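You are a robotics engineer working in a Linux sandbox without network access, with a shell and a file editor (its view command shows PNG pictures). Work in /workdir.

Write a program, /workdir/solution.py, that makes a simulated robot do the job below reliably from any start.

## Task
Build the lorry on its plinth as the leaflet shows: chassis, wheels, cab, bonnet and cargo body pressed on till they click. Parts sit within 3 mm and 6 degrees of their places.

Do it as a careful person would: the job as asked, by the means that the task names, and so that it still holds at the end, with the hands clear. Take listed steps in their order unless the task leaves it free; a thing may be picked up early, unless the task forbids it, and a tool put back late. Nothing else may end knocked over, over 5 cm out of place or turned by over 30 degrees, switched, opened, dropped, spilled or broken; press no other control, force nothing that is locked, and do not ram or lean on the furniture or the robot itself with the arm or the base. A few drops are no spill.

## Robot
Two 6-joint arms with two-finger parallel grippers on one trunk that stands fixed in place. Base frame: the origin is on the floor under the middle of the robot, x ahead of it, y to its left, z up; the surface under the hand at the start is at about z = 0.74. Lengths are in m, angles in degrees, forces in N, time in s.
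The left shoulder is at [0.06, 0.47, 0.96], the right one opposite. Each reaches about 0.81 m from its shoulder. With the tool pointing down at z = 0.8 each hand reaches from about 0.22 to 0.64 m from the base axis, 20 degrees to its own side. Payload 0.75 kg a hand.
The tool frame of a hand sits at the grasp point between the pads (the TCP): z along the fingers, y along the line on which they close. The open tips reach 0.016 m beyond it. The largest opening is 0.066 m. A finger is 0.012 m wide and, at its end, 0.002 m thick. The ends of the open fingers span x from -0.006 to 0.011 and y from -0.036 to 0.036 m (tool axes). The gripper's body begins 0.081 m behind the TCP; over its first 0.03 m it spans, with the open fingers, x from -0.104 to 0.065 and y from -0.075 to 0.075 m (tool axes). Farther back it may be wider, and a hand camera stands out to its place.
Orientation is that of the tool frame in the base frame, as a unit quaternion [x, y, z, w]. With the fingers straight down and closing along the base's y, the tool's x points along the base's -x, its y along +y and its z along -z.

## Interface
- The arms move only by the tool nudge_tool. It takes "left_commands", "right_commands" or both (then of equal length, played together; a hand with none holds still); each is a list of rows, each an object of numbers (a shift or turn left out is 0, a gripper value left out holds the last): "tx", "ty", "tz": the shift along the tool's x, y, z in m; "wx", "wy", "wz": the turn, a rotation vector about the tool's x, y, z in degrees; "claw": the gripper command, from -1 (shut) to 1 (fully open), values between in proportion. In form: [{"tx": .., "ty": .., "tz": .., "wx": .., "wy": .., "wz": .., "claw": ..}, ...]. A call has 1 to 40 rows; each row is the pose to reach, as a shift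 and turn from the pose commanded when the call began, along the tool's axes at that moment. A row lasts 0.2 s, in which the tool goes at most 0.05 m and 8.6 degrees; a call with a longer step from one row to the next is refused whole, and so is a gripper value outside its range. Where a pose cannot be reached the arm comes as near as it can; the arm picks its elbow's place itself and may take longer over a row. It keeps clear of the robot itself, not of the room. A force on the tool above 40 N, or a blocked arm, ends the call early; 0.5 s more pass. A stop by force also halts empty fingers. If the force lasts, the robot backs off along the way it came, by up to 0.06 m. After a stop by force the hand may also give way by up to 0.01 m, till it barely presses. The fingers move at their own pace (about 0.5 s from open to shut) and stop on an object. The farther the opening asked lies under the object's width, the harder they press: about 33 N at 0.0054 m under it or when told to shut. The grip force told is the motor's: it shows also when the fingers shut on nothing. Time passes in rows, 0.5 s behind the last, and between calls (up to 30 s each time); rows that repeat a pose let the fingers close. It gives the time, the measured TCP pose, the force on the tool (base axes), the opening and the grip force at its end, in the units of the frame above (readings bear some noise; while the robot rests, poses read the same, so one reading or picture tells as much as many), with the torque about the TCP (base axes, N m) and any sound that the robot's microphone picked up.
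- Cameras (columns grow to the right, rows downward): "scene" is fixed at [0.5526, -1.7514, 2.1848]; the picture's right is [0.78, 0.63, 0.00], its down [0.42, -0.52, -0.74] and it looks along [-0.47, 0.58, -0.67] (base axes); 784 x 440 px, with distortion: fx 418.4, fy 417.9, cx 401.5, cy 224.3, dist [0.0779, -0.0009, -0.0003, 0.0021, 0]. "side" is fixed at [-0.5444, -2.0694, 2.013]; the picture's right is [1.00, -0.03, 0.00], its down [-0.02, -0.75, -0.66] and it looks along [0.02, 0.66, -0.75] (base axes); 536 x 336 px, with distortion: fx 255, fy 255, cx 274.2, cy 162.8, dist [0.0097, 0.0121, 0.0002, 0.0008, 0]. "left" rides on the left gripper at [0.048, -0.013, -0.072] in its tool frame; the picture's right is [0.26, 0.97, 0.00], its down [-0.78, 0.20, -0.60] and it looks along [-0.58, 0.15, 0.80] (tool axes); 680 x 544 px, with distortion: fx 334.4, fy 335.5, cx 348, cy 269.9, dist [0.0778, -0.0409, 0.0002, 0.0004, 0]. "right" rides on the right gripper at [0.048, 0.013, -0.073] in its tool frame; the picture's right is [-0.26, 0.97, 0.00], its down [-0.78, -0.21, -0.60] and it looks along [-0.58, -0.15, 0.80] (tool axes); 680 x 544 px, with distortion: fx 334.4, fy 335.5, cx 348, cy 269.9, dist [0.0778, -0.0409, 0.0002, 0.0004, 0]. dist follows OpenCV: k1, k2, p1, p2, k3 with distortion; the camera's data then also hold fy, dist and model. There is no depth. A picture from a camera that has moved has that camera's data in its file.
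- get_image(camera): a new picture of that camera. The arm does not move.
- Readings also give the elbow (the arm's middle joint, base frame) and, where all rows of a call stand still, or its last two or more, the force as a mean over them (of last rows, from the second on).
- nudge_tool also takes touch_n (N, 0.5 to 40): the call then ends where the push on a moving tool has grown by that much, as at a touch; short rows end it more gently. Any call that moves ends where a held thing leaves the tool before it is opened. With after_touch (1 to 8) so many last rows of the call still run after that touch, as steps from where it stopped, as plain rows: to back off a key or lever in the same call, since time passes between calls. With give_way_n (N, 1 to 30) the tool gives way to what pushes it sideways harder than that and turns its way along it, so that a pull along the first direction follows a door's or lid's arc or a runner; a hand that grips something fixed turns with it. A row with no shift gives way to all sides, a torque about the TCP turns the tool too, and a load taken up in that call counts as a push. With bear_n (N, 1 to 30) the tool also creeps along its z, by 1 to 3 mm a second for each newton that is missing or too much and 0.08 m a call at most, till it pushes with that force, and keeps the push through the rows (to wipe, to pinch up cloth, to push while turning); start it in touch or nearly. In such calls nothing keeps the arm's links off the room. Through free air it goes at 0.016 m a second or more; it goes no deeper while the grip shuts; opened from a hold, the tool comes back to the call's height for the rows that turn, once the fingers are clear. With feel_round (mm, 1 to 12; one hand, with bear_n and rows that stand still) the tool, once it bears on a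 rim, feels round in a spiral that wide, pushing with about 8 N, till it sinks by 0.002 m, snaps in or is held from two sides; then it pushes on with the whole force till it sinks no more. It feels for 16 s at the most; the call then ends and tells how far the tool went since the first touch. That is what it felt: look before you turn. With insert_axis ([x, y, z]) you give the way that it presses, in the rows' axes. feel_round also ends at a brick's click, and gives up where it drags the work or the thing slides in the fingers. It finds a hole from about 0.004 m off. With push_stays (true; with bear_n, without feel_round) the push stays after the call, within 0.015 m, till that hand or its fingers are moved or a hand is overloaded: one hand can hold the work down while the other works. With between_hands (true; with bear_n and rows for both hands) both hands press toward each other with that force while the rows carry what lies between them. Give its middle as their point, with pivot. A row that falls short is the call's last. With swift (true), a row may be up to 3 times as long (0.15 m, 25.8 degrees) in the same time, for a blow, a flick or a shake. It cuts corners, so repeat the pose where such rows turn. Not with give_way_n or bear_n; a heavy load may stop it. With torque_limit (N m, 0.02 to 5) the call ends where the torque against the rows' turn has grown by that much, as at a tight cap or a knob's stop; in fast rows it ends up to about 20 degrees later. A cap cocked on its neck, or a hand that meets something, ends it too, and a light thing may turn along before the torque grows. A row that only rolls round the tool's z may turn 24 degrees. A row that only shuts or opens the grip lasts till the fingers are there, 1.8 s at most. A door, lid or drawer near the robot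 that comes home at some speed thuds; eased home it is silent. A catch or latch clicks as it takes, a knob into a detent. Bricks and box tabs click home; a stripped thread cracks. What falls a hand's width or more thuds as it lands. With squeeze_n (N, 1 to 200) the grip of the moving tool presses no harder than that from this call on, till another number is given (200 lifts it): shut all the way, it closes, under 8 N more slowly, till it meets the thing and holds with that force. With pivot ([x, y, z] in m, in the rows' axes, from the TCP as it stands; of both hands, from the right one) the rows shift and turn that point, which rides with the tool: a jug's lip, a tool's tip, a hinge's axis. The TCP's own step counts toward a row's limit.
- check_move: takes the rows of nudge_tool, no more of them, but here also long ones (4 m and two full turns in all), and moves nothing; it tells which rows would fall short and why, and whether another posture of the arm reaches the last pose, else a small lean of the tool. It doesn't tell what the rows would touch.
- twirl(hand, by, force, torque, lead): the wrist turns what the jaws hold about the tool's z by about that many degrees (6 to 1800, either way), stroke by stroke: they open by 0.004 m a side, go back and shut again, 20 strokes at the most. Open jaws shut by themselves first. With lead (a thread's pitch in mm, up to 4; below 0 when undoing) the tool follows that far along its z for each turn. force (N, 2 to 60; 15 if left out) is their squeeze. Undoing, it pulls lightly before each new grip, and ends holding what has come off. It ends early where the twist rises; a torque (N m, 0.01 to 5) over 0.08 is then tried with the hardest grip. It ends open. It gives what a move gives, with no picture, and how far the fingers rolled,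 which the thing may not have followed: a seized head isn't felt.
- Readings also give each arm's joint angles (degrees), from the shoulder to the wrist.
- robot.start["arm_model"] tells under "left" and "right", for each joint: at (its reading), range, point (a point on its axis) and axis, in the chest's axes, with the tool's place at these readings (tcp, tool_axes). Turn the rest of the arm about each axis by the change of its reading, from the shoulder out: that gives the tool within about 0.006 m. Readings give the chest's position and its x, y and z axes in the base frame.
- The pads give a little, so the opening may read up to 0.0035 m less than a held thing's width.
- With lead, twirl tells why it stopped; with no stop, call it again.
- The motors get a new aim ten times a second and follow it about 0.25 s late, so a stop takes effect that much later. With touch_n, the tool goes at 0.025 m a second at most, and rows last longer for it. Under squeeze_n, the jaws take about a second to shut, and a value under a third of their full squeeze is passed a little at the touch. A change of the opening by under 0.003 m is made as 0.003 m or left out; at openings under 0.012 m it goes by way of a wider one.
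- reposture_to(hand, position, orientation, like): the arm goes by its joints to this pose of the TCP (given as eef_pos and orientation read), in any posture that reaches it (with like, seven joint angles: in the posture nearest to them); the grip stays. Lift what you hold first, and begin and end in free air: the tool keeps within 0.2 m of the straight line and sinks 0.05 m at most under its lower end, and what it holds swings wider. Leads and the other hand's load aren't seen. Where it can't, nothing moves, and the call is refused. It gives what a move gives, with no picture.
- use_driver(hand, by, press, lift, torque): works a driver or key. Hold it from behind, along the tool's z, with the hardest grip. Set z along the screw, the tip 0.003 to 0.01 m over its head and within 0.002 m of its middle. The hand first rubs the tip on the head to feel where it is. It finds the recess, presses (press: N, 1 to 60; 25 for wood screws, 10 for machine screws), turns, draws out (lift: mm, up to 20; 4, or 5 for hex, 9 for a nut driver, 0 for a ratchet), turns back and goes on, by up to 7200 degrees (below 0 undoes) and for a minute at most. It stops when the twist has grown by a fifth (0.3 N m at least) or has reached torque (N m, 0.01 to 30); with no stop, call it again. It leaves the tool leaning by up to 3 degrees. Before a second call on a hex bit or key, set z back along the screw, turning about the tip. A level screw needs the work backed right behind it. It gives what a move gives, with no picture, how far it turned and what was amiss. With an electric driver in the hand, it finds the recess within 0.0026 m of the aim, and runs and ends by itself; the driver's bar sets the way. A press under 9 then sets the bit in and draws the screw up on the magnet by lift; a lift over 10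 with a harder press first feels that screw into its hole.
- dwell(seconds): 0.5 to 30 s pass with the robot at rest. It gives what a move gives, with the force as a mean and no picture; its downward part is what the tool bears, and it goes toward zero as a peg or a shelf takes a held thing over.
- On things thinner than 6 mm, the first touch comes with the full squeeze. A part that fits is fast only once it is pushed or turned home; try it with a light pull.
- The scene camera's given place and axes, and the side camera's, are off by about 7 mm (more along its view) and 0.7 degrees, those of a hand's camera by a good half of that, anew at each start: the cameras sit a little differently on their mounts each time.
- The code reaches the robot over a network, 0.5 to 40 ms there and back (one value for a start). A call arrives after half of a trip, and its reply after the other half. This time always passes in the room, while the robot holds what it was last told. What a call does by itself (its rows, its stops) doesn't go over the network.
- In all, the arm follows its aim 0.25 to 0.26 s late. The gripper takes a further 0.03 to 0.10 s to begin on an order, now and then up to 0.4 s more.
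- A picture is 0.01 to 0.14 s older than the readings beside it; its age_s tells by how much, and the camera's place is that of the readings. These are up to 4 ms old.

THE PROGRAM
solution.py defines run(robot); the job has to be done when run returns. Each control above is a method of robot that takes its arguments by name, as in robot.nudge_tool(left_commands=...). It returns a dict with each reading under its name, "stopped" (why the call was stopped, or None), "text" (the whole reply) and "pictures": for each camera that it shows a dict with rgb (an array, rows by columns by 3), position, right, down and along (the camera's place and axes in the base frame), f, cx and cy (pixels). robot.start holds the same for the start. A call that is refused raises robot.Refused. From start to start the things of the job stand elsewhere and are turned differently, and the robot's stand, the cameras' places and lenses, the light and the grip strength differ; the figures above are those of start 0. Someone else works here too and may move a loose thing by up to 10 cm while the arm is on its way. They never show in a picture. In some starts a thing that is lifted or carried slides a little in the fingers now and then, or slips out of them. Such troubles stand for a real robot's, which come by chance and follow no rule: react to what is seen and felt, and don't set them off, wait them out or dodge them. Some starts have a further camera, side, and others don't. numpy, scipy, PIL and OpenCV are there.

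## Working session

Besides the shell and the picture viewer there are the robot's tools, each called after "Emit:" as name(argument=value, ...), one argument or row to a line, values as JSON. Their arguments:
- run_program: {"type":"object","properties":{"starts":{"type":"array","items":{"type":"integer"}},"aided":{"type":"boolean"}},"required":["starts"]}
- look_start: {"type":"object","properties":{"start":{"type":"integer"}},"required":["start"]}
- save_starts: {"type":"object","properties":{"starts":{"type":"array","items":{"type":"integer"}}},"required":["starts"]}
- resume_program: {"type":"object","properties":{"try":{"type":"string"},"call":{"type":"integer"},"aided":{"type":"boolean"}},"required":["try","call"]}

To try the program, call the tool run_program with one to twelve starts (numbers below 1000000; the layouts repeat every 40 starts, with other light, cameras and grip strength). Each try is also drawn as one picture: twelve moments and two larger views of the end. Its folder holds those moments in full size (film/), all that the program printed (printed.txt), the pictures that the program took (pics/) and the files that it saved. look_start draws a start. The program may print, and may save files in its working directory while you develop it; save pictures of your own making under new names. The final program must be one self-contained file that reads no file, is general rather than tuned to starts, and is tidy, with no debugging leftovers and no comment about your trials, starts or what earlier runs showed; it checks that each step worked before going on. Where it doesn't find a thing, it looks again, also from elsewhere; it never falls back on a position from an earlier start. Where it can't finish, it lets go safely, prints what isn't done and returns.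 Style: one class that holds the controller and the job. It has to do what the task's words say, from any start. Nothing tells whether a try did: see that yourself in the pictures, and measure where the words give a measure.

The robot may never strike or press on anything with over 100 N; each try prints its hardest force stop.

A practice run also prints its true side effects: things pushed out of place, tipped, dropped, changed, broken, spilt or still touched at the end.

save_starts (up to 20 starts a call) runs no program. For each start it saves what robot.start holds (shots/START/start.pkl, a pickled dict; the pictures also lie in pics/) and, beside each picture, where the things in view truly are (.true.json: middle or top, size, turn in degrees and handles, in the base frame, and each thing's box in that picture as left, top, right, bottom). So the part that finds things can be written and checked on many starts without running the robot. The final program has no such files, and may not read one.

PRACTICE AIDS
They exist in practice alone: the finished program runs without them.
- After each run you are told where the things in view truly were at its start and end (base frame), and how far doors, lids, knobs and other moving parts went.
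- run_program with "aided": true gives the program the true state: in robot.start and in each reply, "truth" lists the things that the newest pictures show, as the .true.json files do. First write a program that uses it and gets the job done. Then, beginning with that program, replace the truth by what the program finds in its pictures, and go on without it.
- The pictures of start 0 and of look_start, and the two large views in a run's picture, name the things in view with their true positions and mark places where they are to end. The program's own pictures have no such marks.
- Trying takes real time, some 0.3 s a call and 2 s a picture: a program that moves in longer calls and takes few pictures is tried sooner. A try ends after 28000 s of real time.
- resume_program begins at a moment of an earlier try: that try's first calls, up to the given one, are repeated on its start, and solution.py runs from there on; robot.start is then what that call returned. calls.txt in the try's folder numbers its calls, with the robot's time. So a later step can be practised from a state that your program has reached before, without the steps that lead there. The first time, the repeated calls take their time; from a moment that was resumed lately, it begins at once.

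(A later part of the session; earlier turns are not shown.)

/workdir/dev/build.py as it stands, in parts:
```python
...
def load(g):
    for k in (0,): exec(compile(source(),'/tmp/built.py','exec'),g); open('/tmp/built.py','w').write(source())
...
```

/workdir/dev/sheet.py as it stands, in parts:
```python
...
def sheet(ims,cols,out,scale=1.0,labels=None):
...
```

View /tmp/sheet.png

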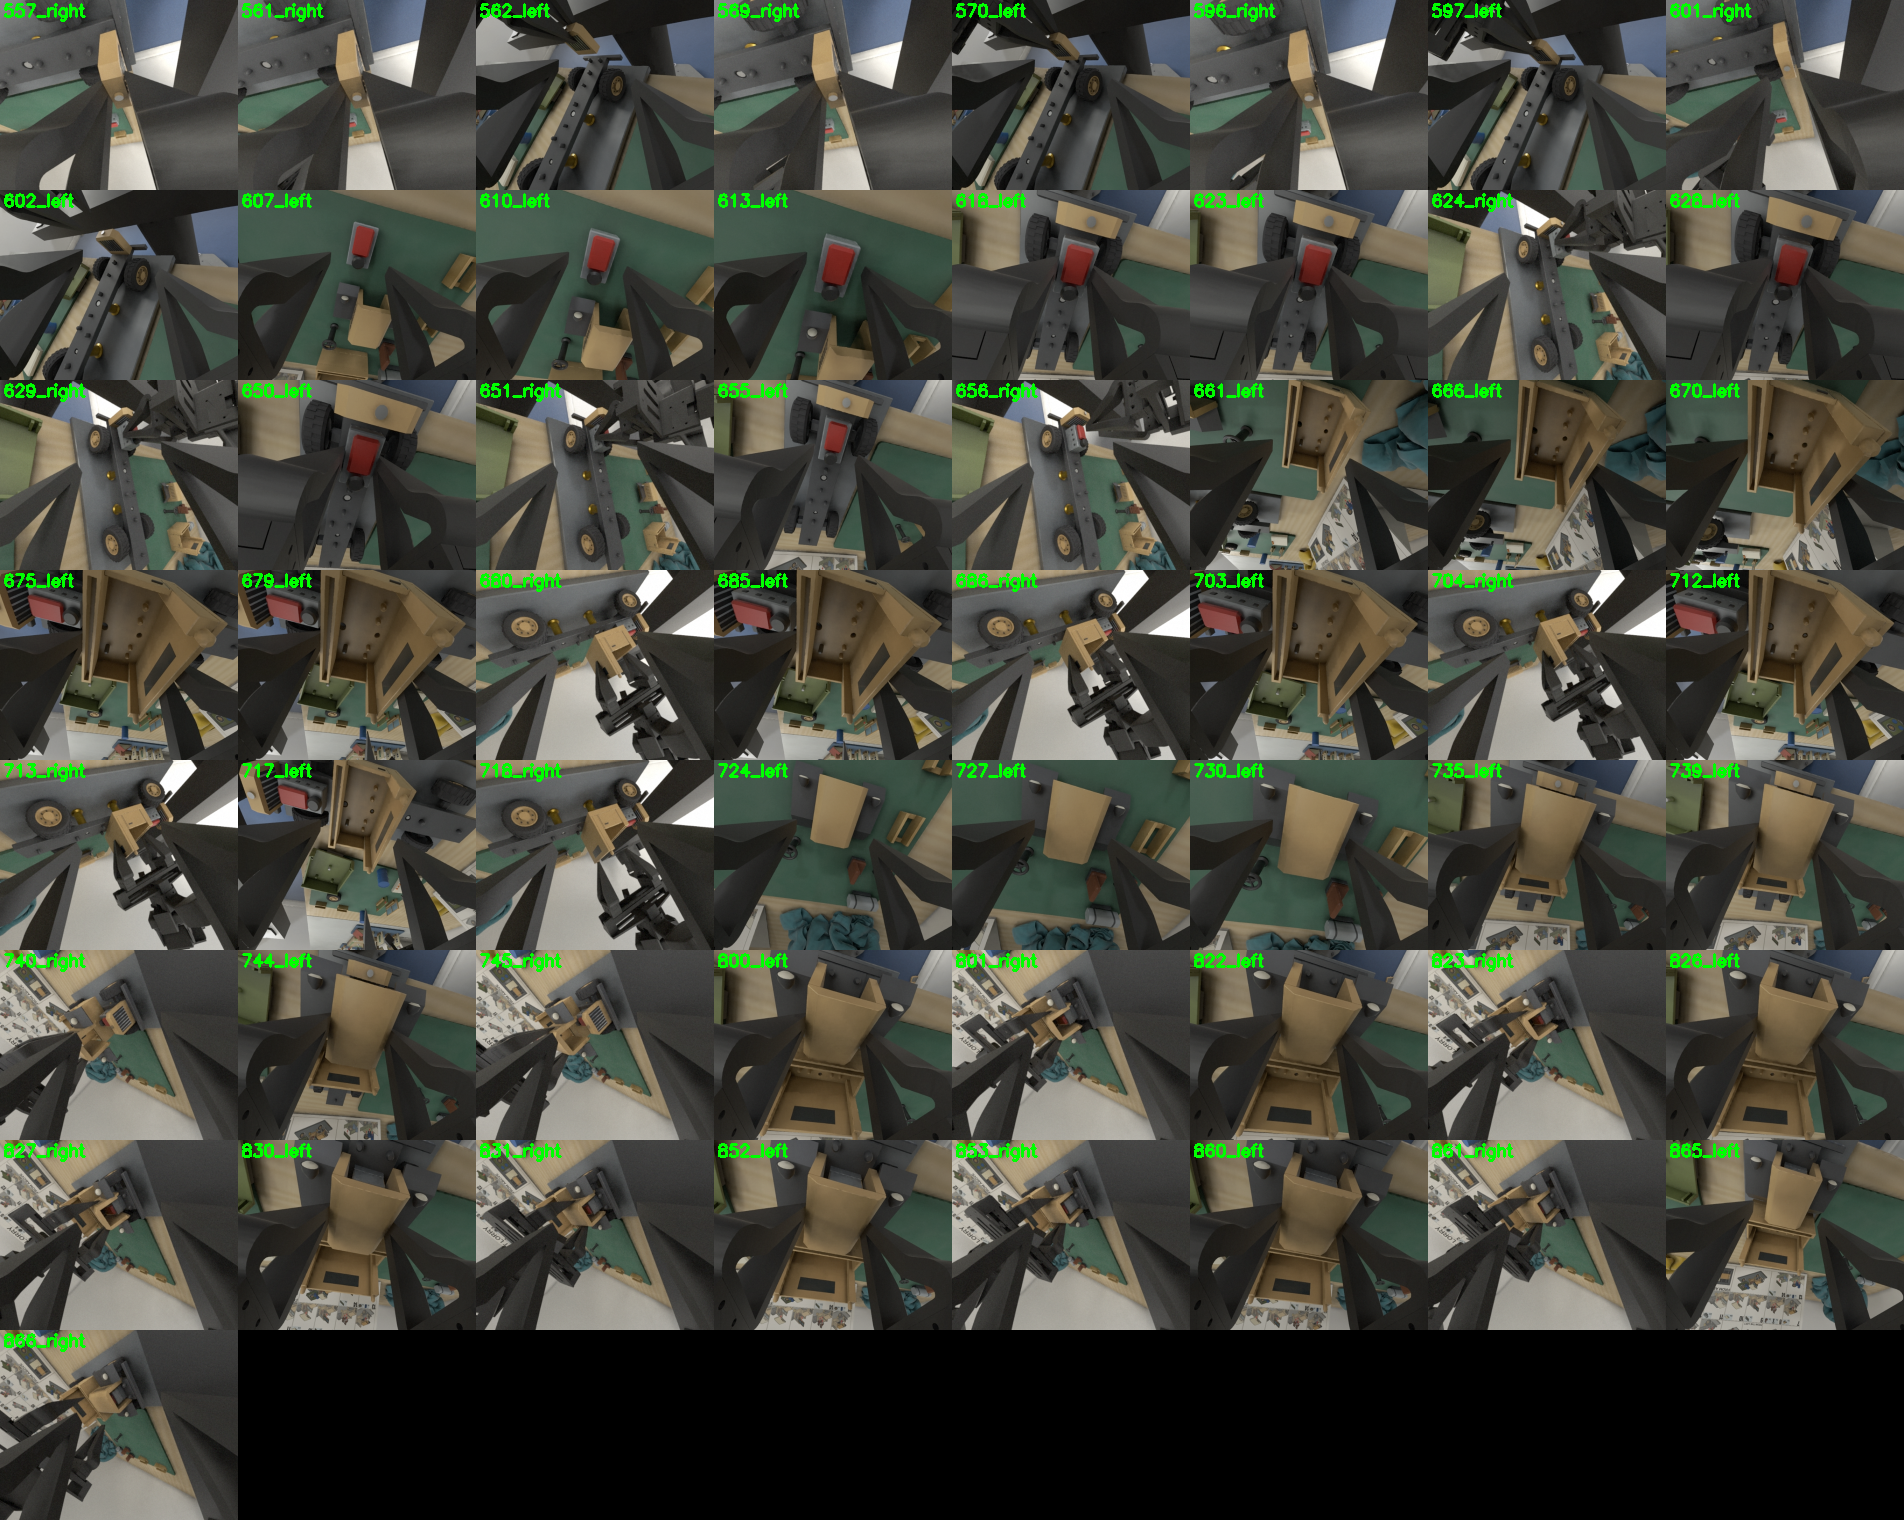

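View /tmp/cabs.png

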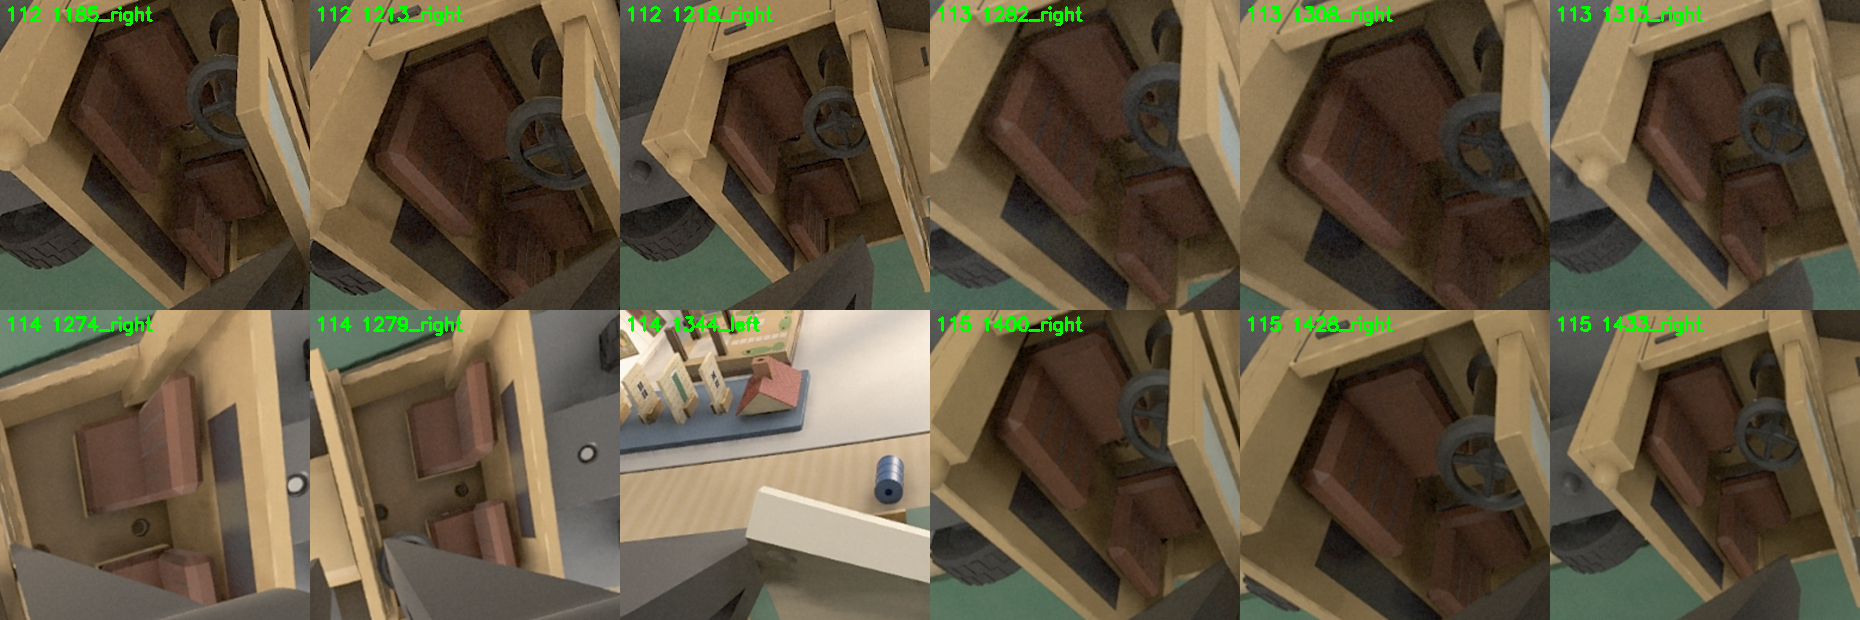

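```bash
cd /workdir; sed -n '/    def hover/,/    def press_again/p' src/i_job.py; grep -n "thud\|sound" solution.py; sed -n 320,340p solution.py; grep -n "def look_round" -A22 solution.py; grep -n "def identify" -A32 solution.py; cat dev/final.py
```

```text
    def hover(self, index, arm, twin):
        """Brings the held part over its place, wherever the plinth now is; returns the arms that watch it."""
        for _ in range(2):
            tool = self.aim(index, arm, twin, STEPS[index][3] / 1000 + 0.015)
            hovers = self.joints(arm, pose(np.outer([0, 0.01, 0.025, 0.045, 0.06], Z)) @ tool)
            gaps = self.room(arm, hovers, arm.width, self.obstacles([arm.held]), 0.006, arm.held)
            self.travel(arm, hovers[np.argmax(gaps - (joint_room(hovers) < -2))])
            self.inspect([arm])
            eyes = self.watch(arm, self.carrier(index), self.aim(index, arm, twin, 0))
            self.inspect(eyes, 0.5)
            if self.plinth.score > 0.35:
                return eyes
            self.find_slab(self.plinth)
        self.fail('the plinth is not where it was')

    def line_up(self, index, eyes, twin, level):
        """Brings the held part to just above a level over its place."""
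        arm, within = eyes[0], 0.001 if level == STEPS[index][3] / 1000 else 0.002
        self.check_grip(arm, [self.aim(index, arm, twin, level * share) for share in (0, 0.5, 1)])
        free = self.settle(arm, self.aim(index, arm, twin, level + 0.004), within)
        self.observe(eyes, FINE_FIT, [arm.held] if arm.held.score > 0.3 else [])
        self.note('before', gap(self.place(index) @ twin, self.where(arm.held)))  # dev
        if not free or arm.held.score < 0.17:
            self.fail('the ' + arm.held.kind + ' has caught on something')
        self.settle(arm, self.aim(index, arm, twin, level + 0.004), within + 0.0005)

    def lower(self, index, eyes, twin):
        """Takes the held part down any passage and then onto its pegs or into its slot, or till it clicks."""
        arm, body, snaps = eyes[0], self.parts[index], self.snaps
        depth, slack = STEPS[index][3] / 1000, 0.002 * (index in CLICKS)
        end, pegs, *shift = np.array(PASSAGES.get(index, (0, STEPS[index][3]))) / 1000
        stages = [(depth, end, (0.004,) * 3), (pegs, slack, (0.0025, 0.0035, max(pegs - slack - 0.003, 0.0035)))]
        for mouth, level, tolerances in stages[not end:]:
            top = max(mouth, end - 0.005)
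            for go, tolerance in enumerate(tolerances):
                if go or top == depth or any(shift):
                    self.line_up(index, eyes, twin, top)
                up = self.place(index)[:3, 2]
                self.creep(arm, self.aim(index, arm, twin, level), body.T[:3, 3], -up, mouth - level)
                self.inspect(eyes, 0.5)
                self.note('crept', gap(self.place(index) @ twin, self.where(body)))  # dev
                body.clicked = index in CLICKS and self.snaps > snaps
                if body.clicked:
                    return
                if self.height(index) < level + tolerance:
                    break
                back = pose(up * (top + 0.006 - self.height(index)))
                self.follow(arm, self.line(arm, back @ self.tool(arm)), 0.2, learn=False)
                self.inspect(eyes)
            else:
                self.fail('the ' + body.kind + ' does not go down')
        if slack and self.misfit(index)[2] > 4:
            self.follow(arm, self.line(arm, self.aim(index, arm, twin, self.height(index))), 0.2, learn=False)

    def press_points(self, index):
        """Where a fingertip can press a part home now, each with a cost that changes from one press to the next."""
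        points = apply(self.where(self.parts[index]), np.array(CLICKS[index]) / 1000)
        points = points[clearance(self.items(), pose(points), np.zeros((1, 3)), 0.0, 0.01) < 0.003]
        return list(zip(points, np.roll(2 * np.arange(len(points)), self.parts[index].presses)))

    def press_home(self, index, eyes=()):
        """Presses a part on till it clicks: in the grip of the first of some hands, or else with a fingertip."""
        body, up, helper = self.parts[index], self.place(index)[:3, 2], None
        if eyes:
            arm, point = eyes[0], body.T[:3, 3]
        else:
            points, body.presses = self.press_points(index), body.presses + 1
            self.make_way(None)
            arm, point = self.poise([arm for arm in self.arms if arm.side * up[1] > -0.5], points, up), TIP
        if index in ROAD_WHEELS:
            helper, eyes = self.poise([self.other(arm)], self.bracing(index), Z), eyes[:1]
            self.push(helper, unit(0.25 * up - Z), TIP, BRACE_FORCES)
        snaps = self.snaps
        self.push(arm, -up, point, CLICK_FORCES[:-1 if helper else -2] if eyes else CLICK_FORCES)
        body.clicked |= self.snaps > snaps
        if eyes:
            self.relax(arm, -up * 4)
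            self.inspect(eyes)
            self.let_go(eyes, self.carrier(index))
        else:
            self.withdraw(arm, up)
            self.shake(body, 1, 1)
            self.shake(self.plinth, *SLIDE / 5)
            self.observe([arm], WIDE_FIT, [self.plinth])
        body.clicked |= self.snaps > snaps
        if helper:
            self.withdraw(helper, Z)
            self.park(helper)

    def press_again(self):
5:grip's width and by the sound of its click, and is tried again from a new look if it did not work.
799:        for sound in re.findall(r'heard:.*', reply['text']):
800:            self.snaps += sound.count('snap') + sound.count('click')
801:            self.pops += sound.count('pop')
802:            for body in [part for part in self.parts if part.clicked and 'pop' in sound]:
1427:        start, extra, sounds = self.tool(arm), np.zeros(3), self.snaps + self.pops
1432:            if self.snaps + self.pops > sounds or np.linalg.norm(ahead + 0.6 * slip) > 0.008:
1471:        slack, sounds = (arm.command - arm.reading)[:3, 3], self.snaps + self.pops
1483:            if arrived or blocked or self.snaps + self.pops > sounds:
PASSAGES = {8: (10, 6, 0, 0), 9: (19, 9, -3, 5), 10: (19, 9, -3, -4), 11: (21, 9, 4, 0), 14: (14, 8, 5, 0)}

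# The leaflet's steps: part, its place on the plinth, its turn about x there, and the depth to which it engages.
STEPS = [('chassis', (-1.7, 0, 33.8), 0, 9),
         ('wheel', (-99.8, 41.1, 41.4), -90, 12.2), ('wheel', (85.7, 41.1, 41.4), -90, 12.2),
         ('wheel', (-99.8, -41.1, 41.4), 90, 12.2), ('wheel', (85.7, -41.1, 41.4), 90, 12.2),
         ('radiator', (-132, 0, 57.8), 0, 8), ('engine', (-95.9, 0, 57.8), 0, 8), ('cab', (-30.7, 0, 57.8), 0, 8),
         ('bonnet', (-96.8, 0, 51.8), 0, 50), ('seat', (-18.9, -20.8, 66.7), 0, 63),
         ('seat', (-18.9, 20.8, 66.7), 0, 63), ('steering', (-42.5, -20.9, 66.7), 0, 36),
         ('windscreen', (-56.2, 0, 91.8), 0, 12.5), ('roof', (-30.2, 0, 129.8), 0, 7),
         ('tank', (11.4, 0, 57.8), 0, 14), ('cargo', (85.4, 0, 57.8), 0, 8),
         ('drum', (50.4, 22, 73.7), 0, 10), ('drum', (50.4, -22, 73.7), 0, 10), ('wheel', (105.4, 0, 82.8), 0, 13),
         ('tailgate', (139.7, 0, 73.7), 0, 24)]
# For each step, the step whose part carries it; -1 is the plinth.
CARRIERS = [-1] + [0] * 8 + [7] * 5 + [0] * 2 + [15] * 4
ROAD_WHEELS, CAB, IN_CAB, ROOF = (1, 2, 3, 4), 7, (9, 10, 11), 13
ON_RIGHT_MAT = (3, 4, 12, 13, 15, 16, 17, 18, 19)
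FINDING_ORDER = (1, 2, 3, 4, 12, 19, 0, 7, 8, 15, 13, 18, 16, 17, 14, 6, 5, 9, 10, 11)
# The steps whose parts come in a cradle or holder: the place on the mat and the turn about x.
STANDS = {1: ((-118.1, 128.2, 34), -90), 2: ((-28, 128.2, 34), -90), 3: ((-118.1, -128.2, 34), 90),
          4: ((-28, -128.2, 34), 90), 12: ((140.3, -18, 8), 0), 19: ((98.3, -18, 8), 0)}
1255:    def look_round(self, spot, distance):
1256-        """Views of a spot from three sides."""
1257-        arm, views = self.free_arm(spot), []
1258-        for along, turned in SPOT_VIEWS:
1259-            if self.face(arm, spot, sights_along(np.array(along) * [1, arm.side, 1], distance), turned):
1260-                views += self.observe([arm], WIDE_FIT)
1261-                self.mask(views[-1])
1262-        return views or self.fail('no place to look from')
1263-
1264-    def check_ends(self, body, views):
1265-        """Turns a drum's pose end for end unless its dark hole shows in the bottom rather than in the top."""
1266-        arm, votes, circle = self.free_arm(self.middle(body)), 0, about(Z, np.arange(0, 360, 30)) @ X
1267-        sights = [way for sign in (1, -1) for way in sights_along(sign * 0.9 * body.T[:3, 2] - Z, 0.15)]
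1268-        if abs(body.T[2, 2]) < 0.8 and self.face(arm, self.middle(body), sights):
1269-            views = views + self.observe([arm])
1270-        for view in views:
1271-            T = inverse(self.camera(view)) @ body.T
1272-            for level, sign in ((0, 1), (body.form.high[2], -1)):
1273-                points = apply(T, np.vstack([circle * 0.002, circle * 0.007]) + Z * level)
1274-                facing, uv = sign * unit(points[0]) @ T[:3, 2], pixels(view, points)
1275-                free = cast(self.scene(view)[0], np.zeros(3), unit(points)).t > np.linalg.norm(points, axis=1) - 0.002
1276-                if facing > 0.25 and free.all() and usable(view, uv).all():
1277-                    middle, rim = np.median(sample(view.tones, uv)[:, 0].reshape(2, -1), 1)
1192:    def identify(self, body, views, places=None, poses=(), askew=False):
1193-        """Finds how a part lies, at one of the places or near some poses; returns the ratings of all distinct ways."""
1194-        form, looks = body.form, [(view, evidence(view, body.form), self.camera(view)) for view in views]
1195-        fits = [self.rate(body, looks, T, askew) for T in poses]
1196-        for loosely in range(1 + askew) if places is not None else ():
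1197-            fits += [self.rate(body, looks, T, loosely) for T in self.guesses(body, looks, places, loosely)]
1198-        if places is not None:
1199-            best = max(fits, key=lambda fit: fit.rating).T
1200-            middle, variants = apply(best, centre(form)), best[:3, :3] @ QUARTER_TURNS
1201-            restful = (variants[:, 2] @ np.array([R[2] for R, _ in form.rests]).T).max(1)
1202-            variants = variants[restful >= min(0.85, restful.max() - 0.1)]
1203-            colours = sum(support(*look, form, np.tile(middle, (len(variants), 1)), variants) for look in looks)
1204-            likely = [k for k in np.argsort(-colours) if colours[k] > 0.6 * colours.max() or variants[k, 2, 2] > 0.85]
1205-            turns = np.concatenate([[best[:3, :3]], variants[likely]])
1206-            for k in distinct(body.kind, form.size, np.zeros((len(turns), 3)), turns, 8)[1:]:
1207-                fits.append(self.rate(body, looks, pose(middle, turns[k]) @ pose(-centre(form)), askew))
1208-        fits.sort(key=lambda fit: -fit.rating)
1209-        poses = np.array([fit.T @ pose(centre(form)) for fit in fits])
1210-        body.T, body.score, body.seen = fits[0].T, fits[0].score, fits[0].seen
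1211-        self.doubt(body, (2, 2, 1.5), (3, 3, 4))
1212-        return [fits[k] for k in distinct(body.kind, form.size, poses[:, :3, 3], poses[:, :3, :3], 4)]
1213-
1214-    def places(self, around, radius):
1215-        """Points on the table near a place."""
1216-        middle = self.table[1][0, 3]
1217-        around = np.array([np.clip(around[0], middle - 0.195, middle + 0.195), around[1]])
1218-        grid = pixel_grid(around - radius, around + radius, 0.004)
1219-        return grid[np.abs(grid[:, 0] - middle) < 0.195]
1220-
1221-    def judge(self, body, fits, margin):
1222-        """Keeps a part as found if its best fit is good, and as sure if no other comes near.
1223-
1224-        On a backdrop of the part's own colour, its edges alone have to tell."""
"""writes the final file: src without the dev lines, plus run()"""
import sys; sys.path.insert(0,'/workdir/dev')
from build import source
s=''.join(l for l in source().splitlines(True) if not l.rstrip().endswith('# dev'))+'\n\ndef run(robot):\n    LorryBuilder(robot).build()\n'
open(sys.argv[1] if len(sys.argv)>1 else '/workdir/solution.py','w').write(s); compile(s,'x','exec')
```

```bash
cd /workdir; for d in runs/04[3-8]_*; do a=$(stat -c %Y $d/solution.py); b=$(stat -c %Y $d/film.png 2>/dev/null); f=$(ls -tr $d/pics/*.png | head -1); c=$(stat -c %Y $f); l=$(stat -c %Y $(ls -t $d/pics/*.png | head -1)); echo "$d $(date -u -d @$a +%H:%M) first $(date -u -d @$c +%H:%M) last $(date -u -d @$l +%H:%M) film $(date -u -d @${b:-0} +%H:%M)"; done; grep -h "recheck 5 " runs/*/printed.txt | tail -20
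python3 - <<'E'
import cv2,glob,os,numpy as np
files=sorted((p for p in glob.glob('/workdir/runs/048_start114/pics/*.png') if '/000_' not in p),key=lambda p:int(os.path.basename(p).split('_')[0]))
n=lambda p:int(os.path.basename(p).split('_')[0])
pick=[p for p in files if 1205<=n(p)<=1222][-4:]+[p for p in files if 1240<=n(p)<=1281][-8:]+files[-12:]
ims=[]
for p in pick:
    im=cv2.imread(p); im=(255*(im/255.)**0.75).astype(np.uint8); im=cv2.resize(im,(317,254),interpolation=cv2.INTER_AREA); cv2.putText(im,os.path.basename(p)[:-4],(3,16),0,0.55,(0,255,0),2); ims.append(im)
ims+=[ims[0]*0]*(-len(ims)%6)
cv2.imwrite('/tmp/sheet.png',np.vstack([np.hstack(ims[k:k+6]) for k in range(0,len(ims),6)]))
E
```

```text
runs/043_start78 12:10 first 00:00 last 00:00 film 00:00
runs/043_start82 12:10 first 00:00 last 00:00 film 00:00
runs/043_start86 12:10 first 00:00 last 00:00 film 00:00
runs/043_start88 12:10 first 00:00 last 00:00 film 00:00
runs/043_start90 12:10 first 00:00 last 00:00 film 00:00
runs/043_start91 12:10 first 00:00 last 00:00 film 00:00
runs/043_start93 12:10 first 00:00 last 00:00 film 00:00
runs/043_start94 12:10 first 00:00 last 00:00 film 00:00
runs/044_start83 12:46 first 00:00 last 00:00 film 00:00
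runs/044_start85 12:46 first 00:00 last 00:00 film 00:00
runs/044_start90 12:46 first 00:00 last 00:00 film 00:00
runs/044_start94 12:46 first 00:00 last 00:00 film 00:00
runs/045_start83 13:17 first 00:00 last 00:00 film 00:00
runs/045_start85 13:17 first 00:00 last 00:00 film 00:00
runs/045_start87 13:17 first 00:00 last 00:00 film 00:00
runs/045_start90 13:17 first 00:00 last 00:00 film 00:00
runs/045_start92 13:17 first 00:00 last 00:00 film 00:00
runs/045_start94 13:17 first 00:00 last 00:00 film 00:00
runs/046_start100 14:02 first 00:00 last 00:00 film 00:00
runs/046_start101 14:02 first 00:00 last 00:00 film 00:00
runs/046_start102 14:02 first 00:00 last 00:00 film 00:00
runs/046_start103 14:02 first 00:00 last 00:00 film 00:00
runs/046_start96 14:02 first 00:00 last 00:00 film 00:00
runs/046_start97 14:02 first 00:00 last 00:00 film 00:00
runs/046_start98 14:02 first 00:00 last 00:00 film 00:00
runs/046_start99 14:02 first 00:00 last 00:00 film 00:00
runs/047_start104 20:06 first 00:00 last 00:00 film 00:00
runs/047_start105 20:06 first 00:00 last 00:00 film 00:00
runs/047_start106 20:06 first 00:00 last 00:00 film 00:00
runs/047_start107 20:06 first 00:00 last 00:00 film 00:00
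runs/047_start108 20:06 first 00:00 last 00:00 film 00:00
runs/047_start109 20:06 first 00:00 last 00:00 film 00:00
runs/047_start110 20:06 first 00:00 last 00:00 film 00:00
runs/047_start111 20:06 first 00:00 last 00:00 film 00:00
runs/048_start112 21:50 first 00:00 last 00:00 film 00:00
runs/048_start113 21:50 first 00:00 last 00:00 film 00:00
runs/048_start114 21:50 first 00:00 last 00:00 film 00:00
runs/048_start115 21:50 first 00:00 last 00:00 film 00:00
```

View /tmp/sheet.png

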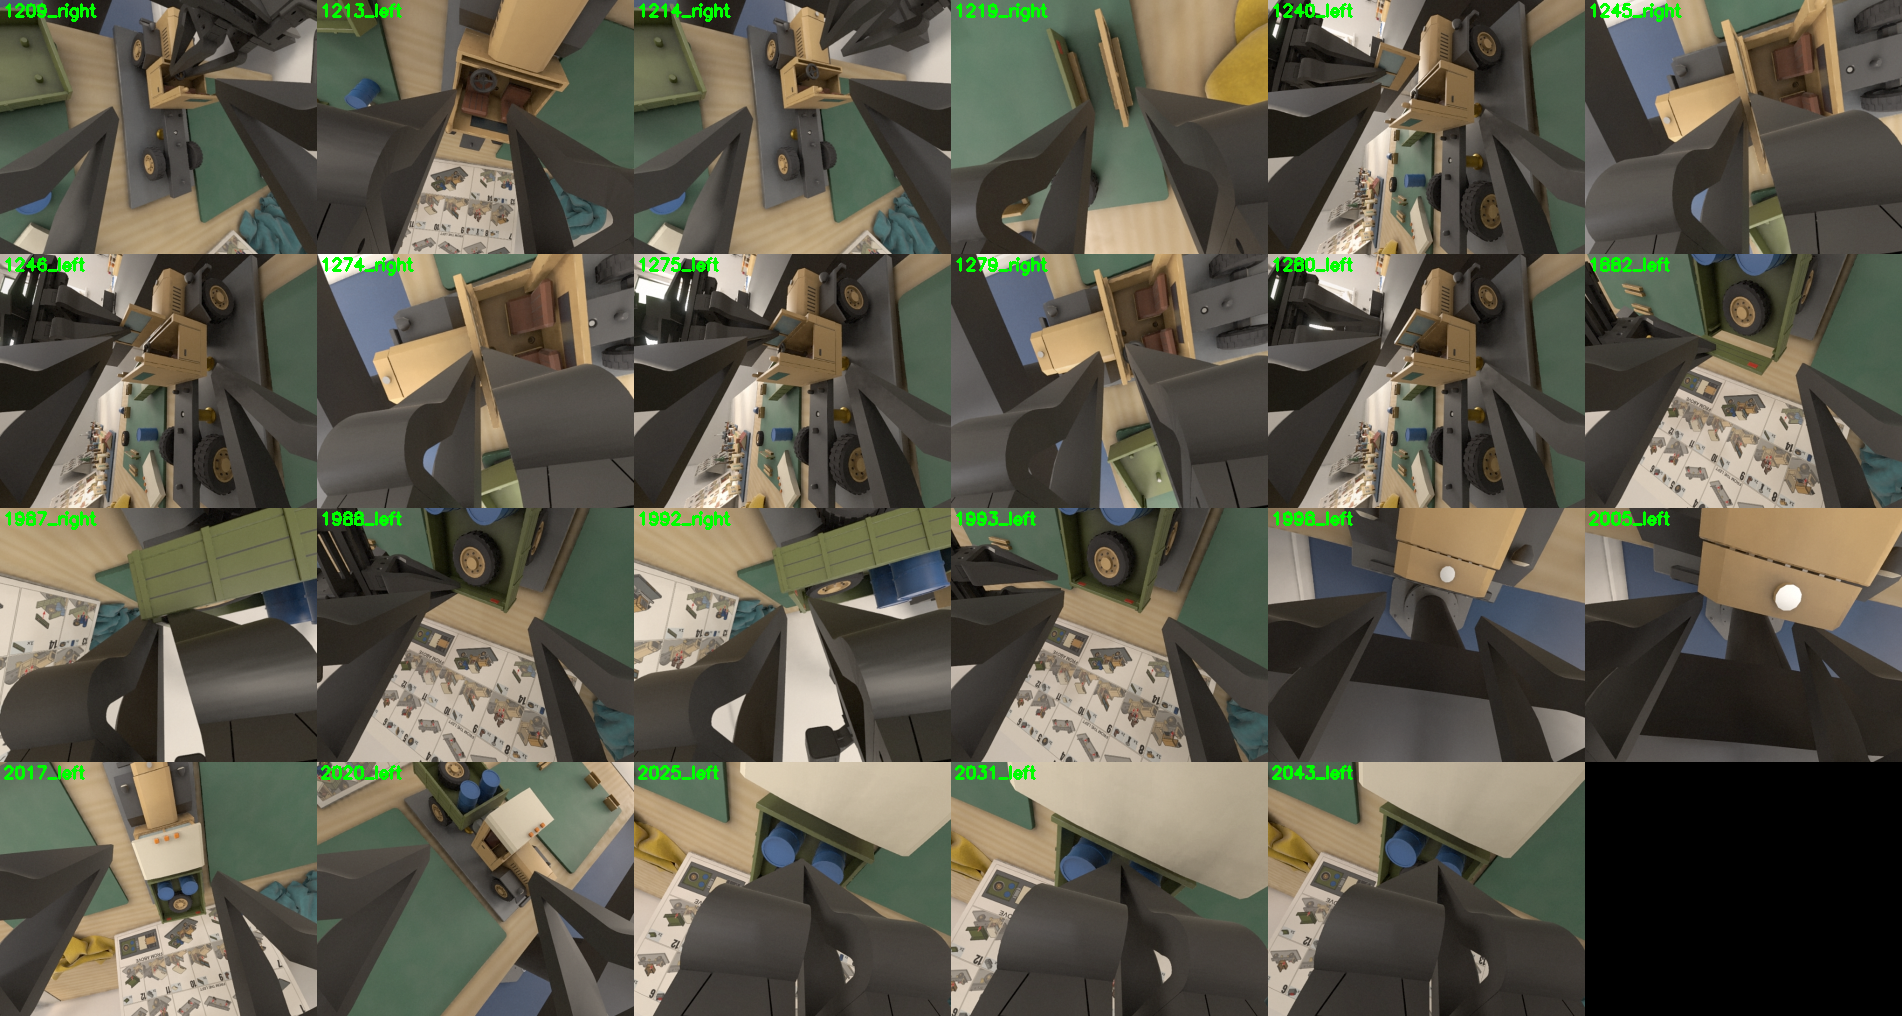

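```bash
cd /workdir; cat runs/048_start114/pics/2005_left.json | head -c 600; echo; python3 - <<'E'
import cv2,glob,os,json,numpy as np
ims=[]
for d in sorted(glob.glob('/workdir/runs/04[78]_*')):
    files=sorted((p for p in glob.glob(d+'/pics/*.png') if '/000_' not in p),key=lambda p:int(os.path.basename(p).split('_')[0]))[-30:]
    cams=[json.load(open(p[:-3]+'json')) for p in files]
    back=[k for k,c in enumerate(cams) if c['along'][0]<-0.45 and c['position'][0]<0.40 and abs(c['position'][1]-0.07)<0.12 and c['position'][2]<0.97]
    k=back[0] if back else len(files)-1
    for p in (files[k],files[min(k+3,len(files)-1)]):
        im=cv2.imread(p); im=(255*(im/255.)**0.75).astype(np.uint8); im=cv2.resize(im,(317,254),interpolation=cv2.INTER_AREA); cv2.putText(im,d[-3:]+' '+os.path.basename(p)[:-4],(3,244),0,0.6,(0,255,0),2); ims.append(im)
cv2.imwrite('/tmp/sheet.png',np.vstack([np.hstack(ims[k:k+6]) for k in range(0,len(ims),6)]))
E
for d in runs/04[78]_*; do echo "$d: $(tr '\n' '|' < $d/printed.txt)"; cmp -s $d/solution.py solution.py || echo DIFFERENT; done; grep -n "open(\|imwrite\|# dev\|truth" solution.py
```

```text
{"position": [0.2584, 0.0942, 0.8814], "right": [0.2308, -0.9722, 0.0391], "down": [-0.8635, -0.1862, 0.4688], "along": [-0.4486, -0.1419, -0.8824], "f": 334.4, "cx": 348.0, "cy": 269.9, "fy": 335.5, "dist": [0.0778, -0.0409, 0.0002, 0.0004, 0], "model": "radial", "age_s": 0.134}
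runs/047_start104: Setback: the seat has caught on something|Setback: the seat has caught on something|The lorry is built.|
runs/047_start105: Setback: no way to push the plinth|Setback: no way to push the plinth|The lorry is built.|
runs/047_start106: Setback: the drum has caught on something|The lorry is built.|
runs/047_start107: The lorry is built.|
runs/047_start108: Setback: the cargo is not where it was|The lorry is built.|
runs/047_start109: Setback: stopped in row 6 (right hand): the held thing left the tool; the commanded pose is now the measured one|The lorry is built.|
runs/047_start110: Setback: the cab is not where it was|The lorry is built.|
runs/047_start111: Setback: stopped in row 7 (left hand): the held thing left the tool; the commanded pose is now the measured one|Setback: the cab is not where it was|The lorry is built.|
runs/048_start112: The lorry is built.|
runs/048_start113: The lorry is built.|
runs/048_start114: Setback: the cab is not where it was|The lorry is built.|
runs/048_start115: Setback: the chassis is not where it was|Setback: the fingers missed the steering|Setback: the fingers cannot get at the drum|Setback: no way to push the plinth|Setback: no way to push the plinth|The lorry is built.|
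```

View /tmp/sheet.png

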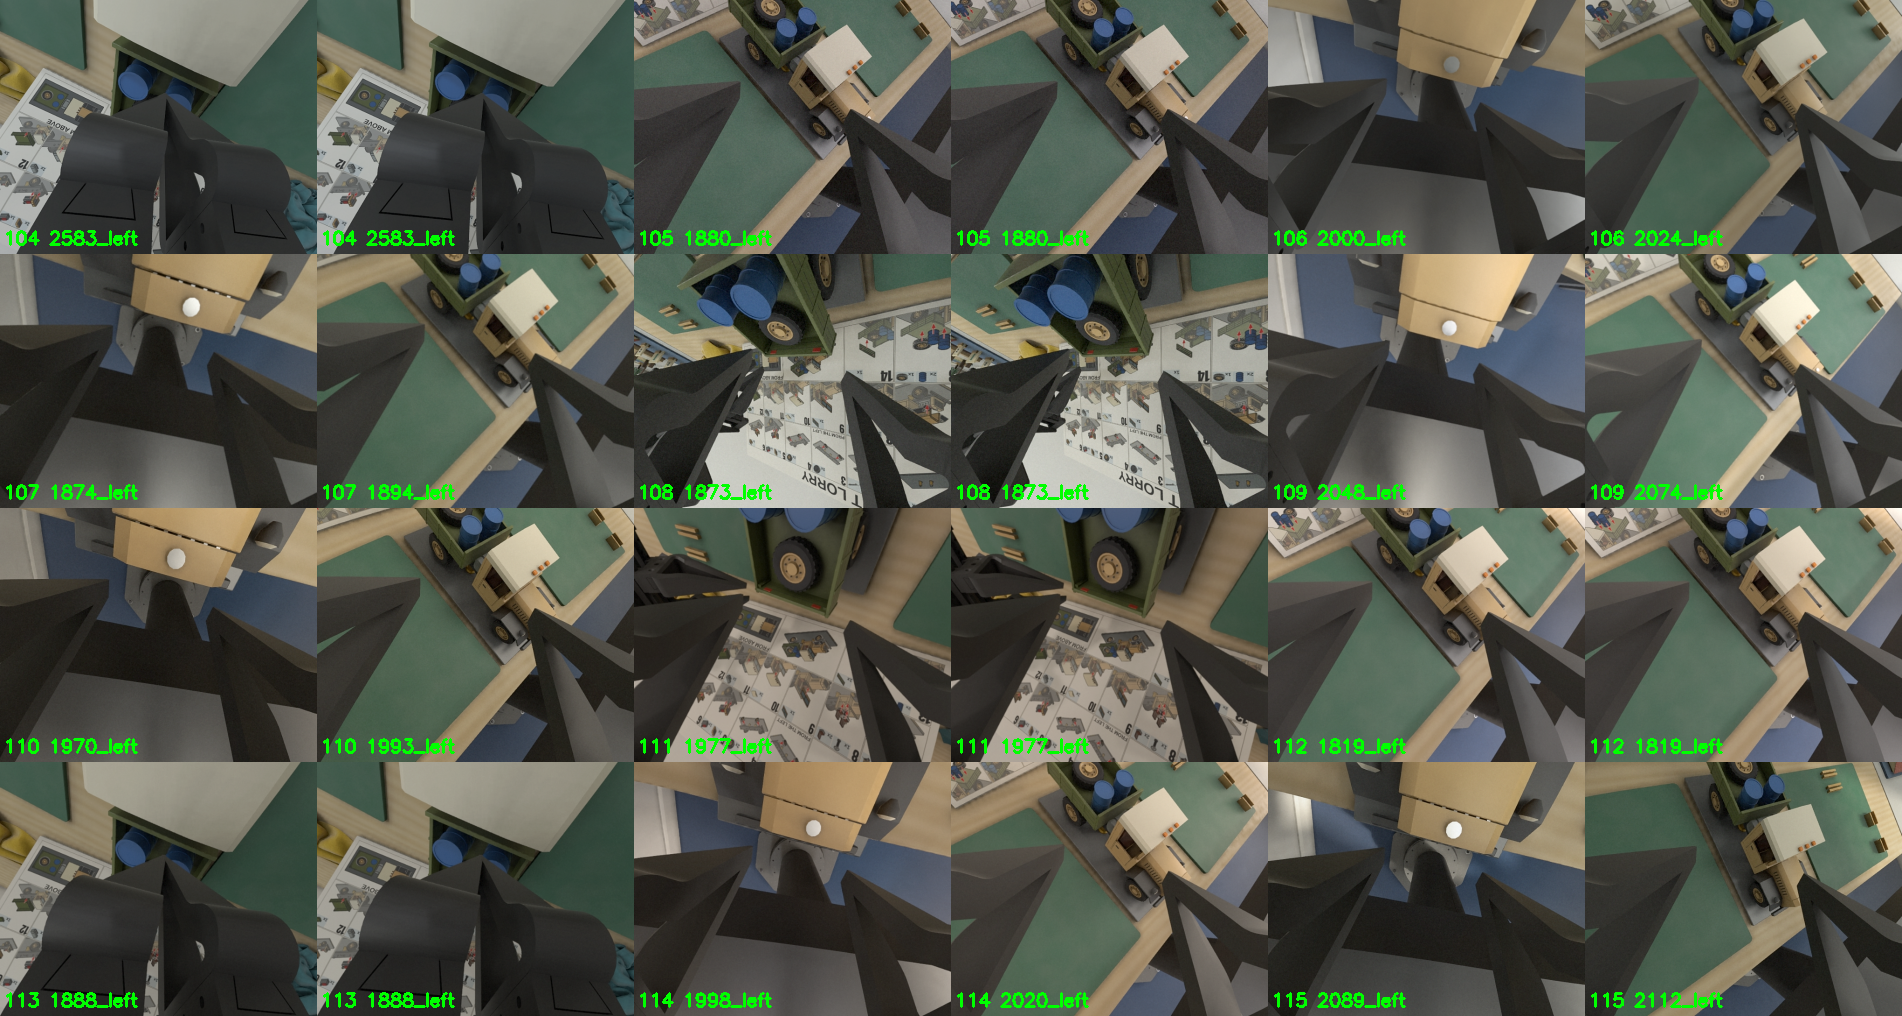

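```bash
cd /workdir; python3 - <<'E'
import cv2,glob,os,json,numpy as np
ims=[]
for s in (104,105,108,111):
    d=f'/workdir/runs/047_start{s}'
    files=sorted((p for p in glob.glob(d+'/pics/*.png') if '/000_' not in p),key=lambda p:int(os.path.basename(p).split('_')[0]))
    files=files[len(files)*55//100:]
    got=[]
    for p in files:
        c=json.load(open(p[:-3]+'json')); v=np.array([0.315,0.085,0.835])-c['position']; z=v@c['along']
        if z<0.05 or z>0.4: continue
        u,w=c['cx']+c['f']*(v@c['right'])/z,c['cy']+c['f']*(v@c['down'])/z
        if 70<u<610 and 40<w<230: got.append(p)
    got=[got[int(k)] for k in np.linspace(len(got)//3,len(got)-1,6)] if got else files[-6:]
    for p in got:
        im=cv2.imread(p); im=(255*(im/255.)**0.75).astype(np.uint8); im=cv2.resize(im,(317,254),interpolation=cv2.INTER_AREA); cv2.putText(im,d[-3:]+' '+os.path.basename(p)[:-4],(3,244),0,0.6,(0,255,0),2); ims.append(im)
cv2.imwrite('/tmp/sheet.png',np.vstack([np.hstack(ims[k:k+6]) for k in range(0,len(ims),6)]))
E
```

```text
(no output)
```

View /tmp/sheet.png

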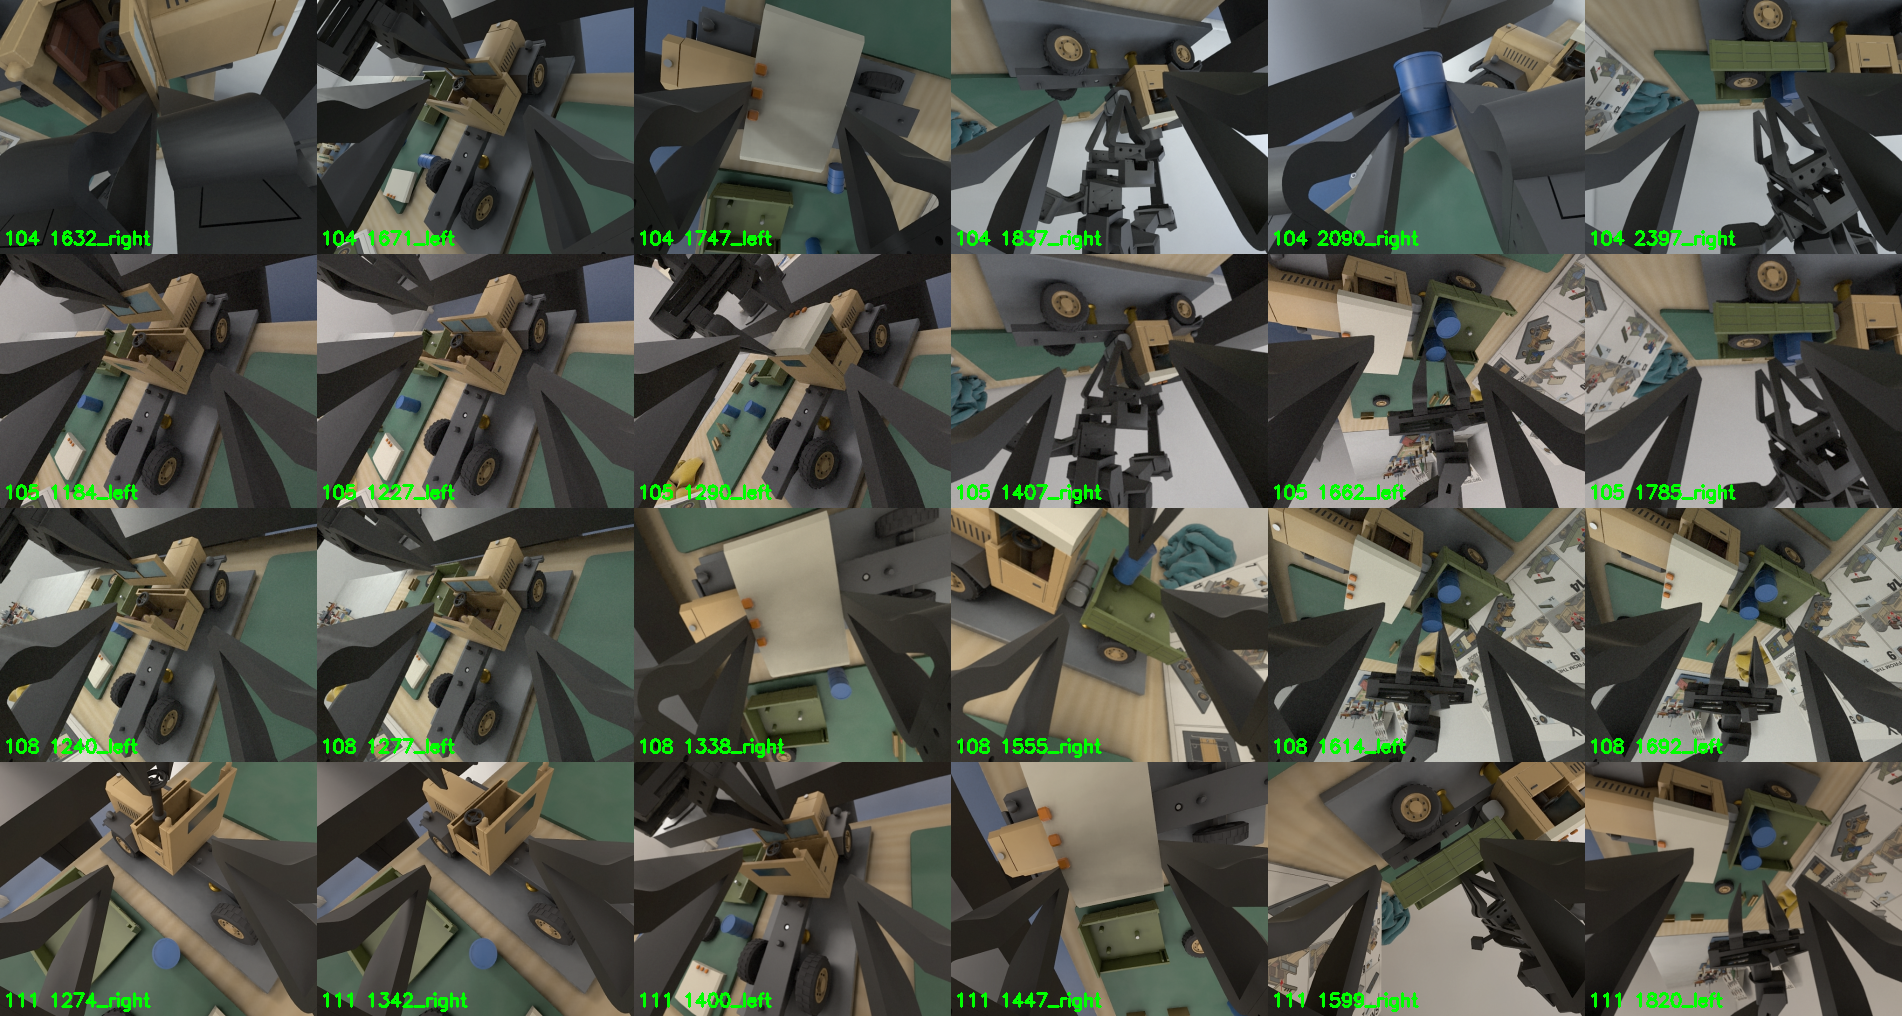

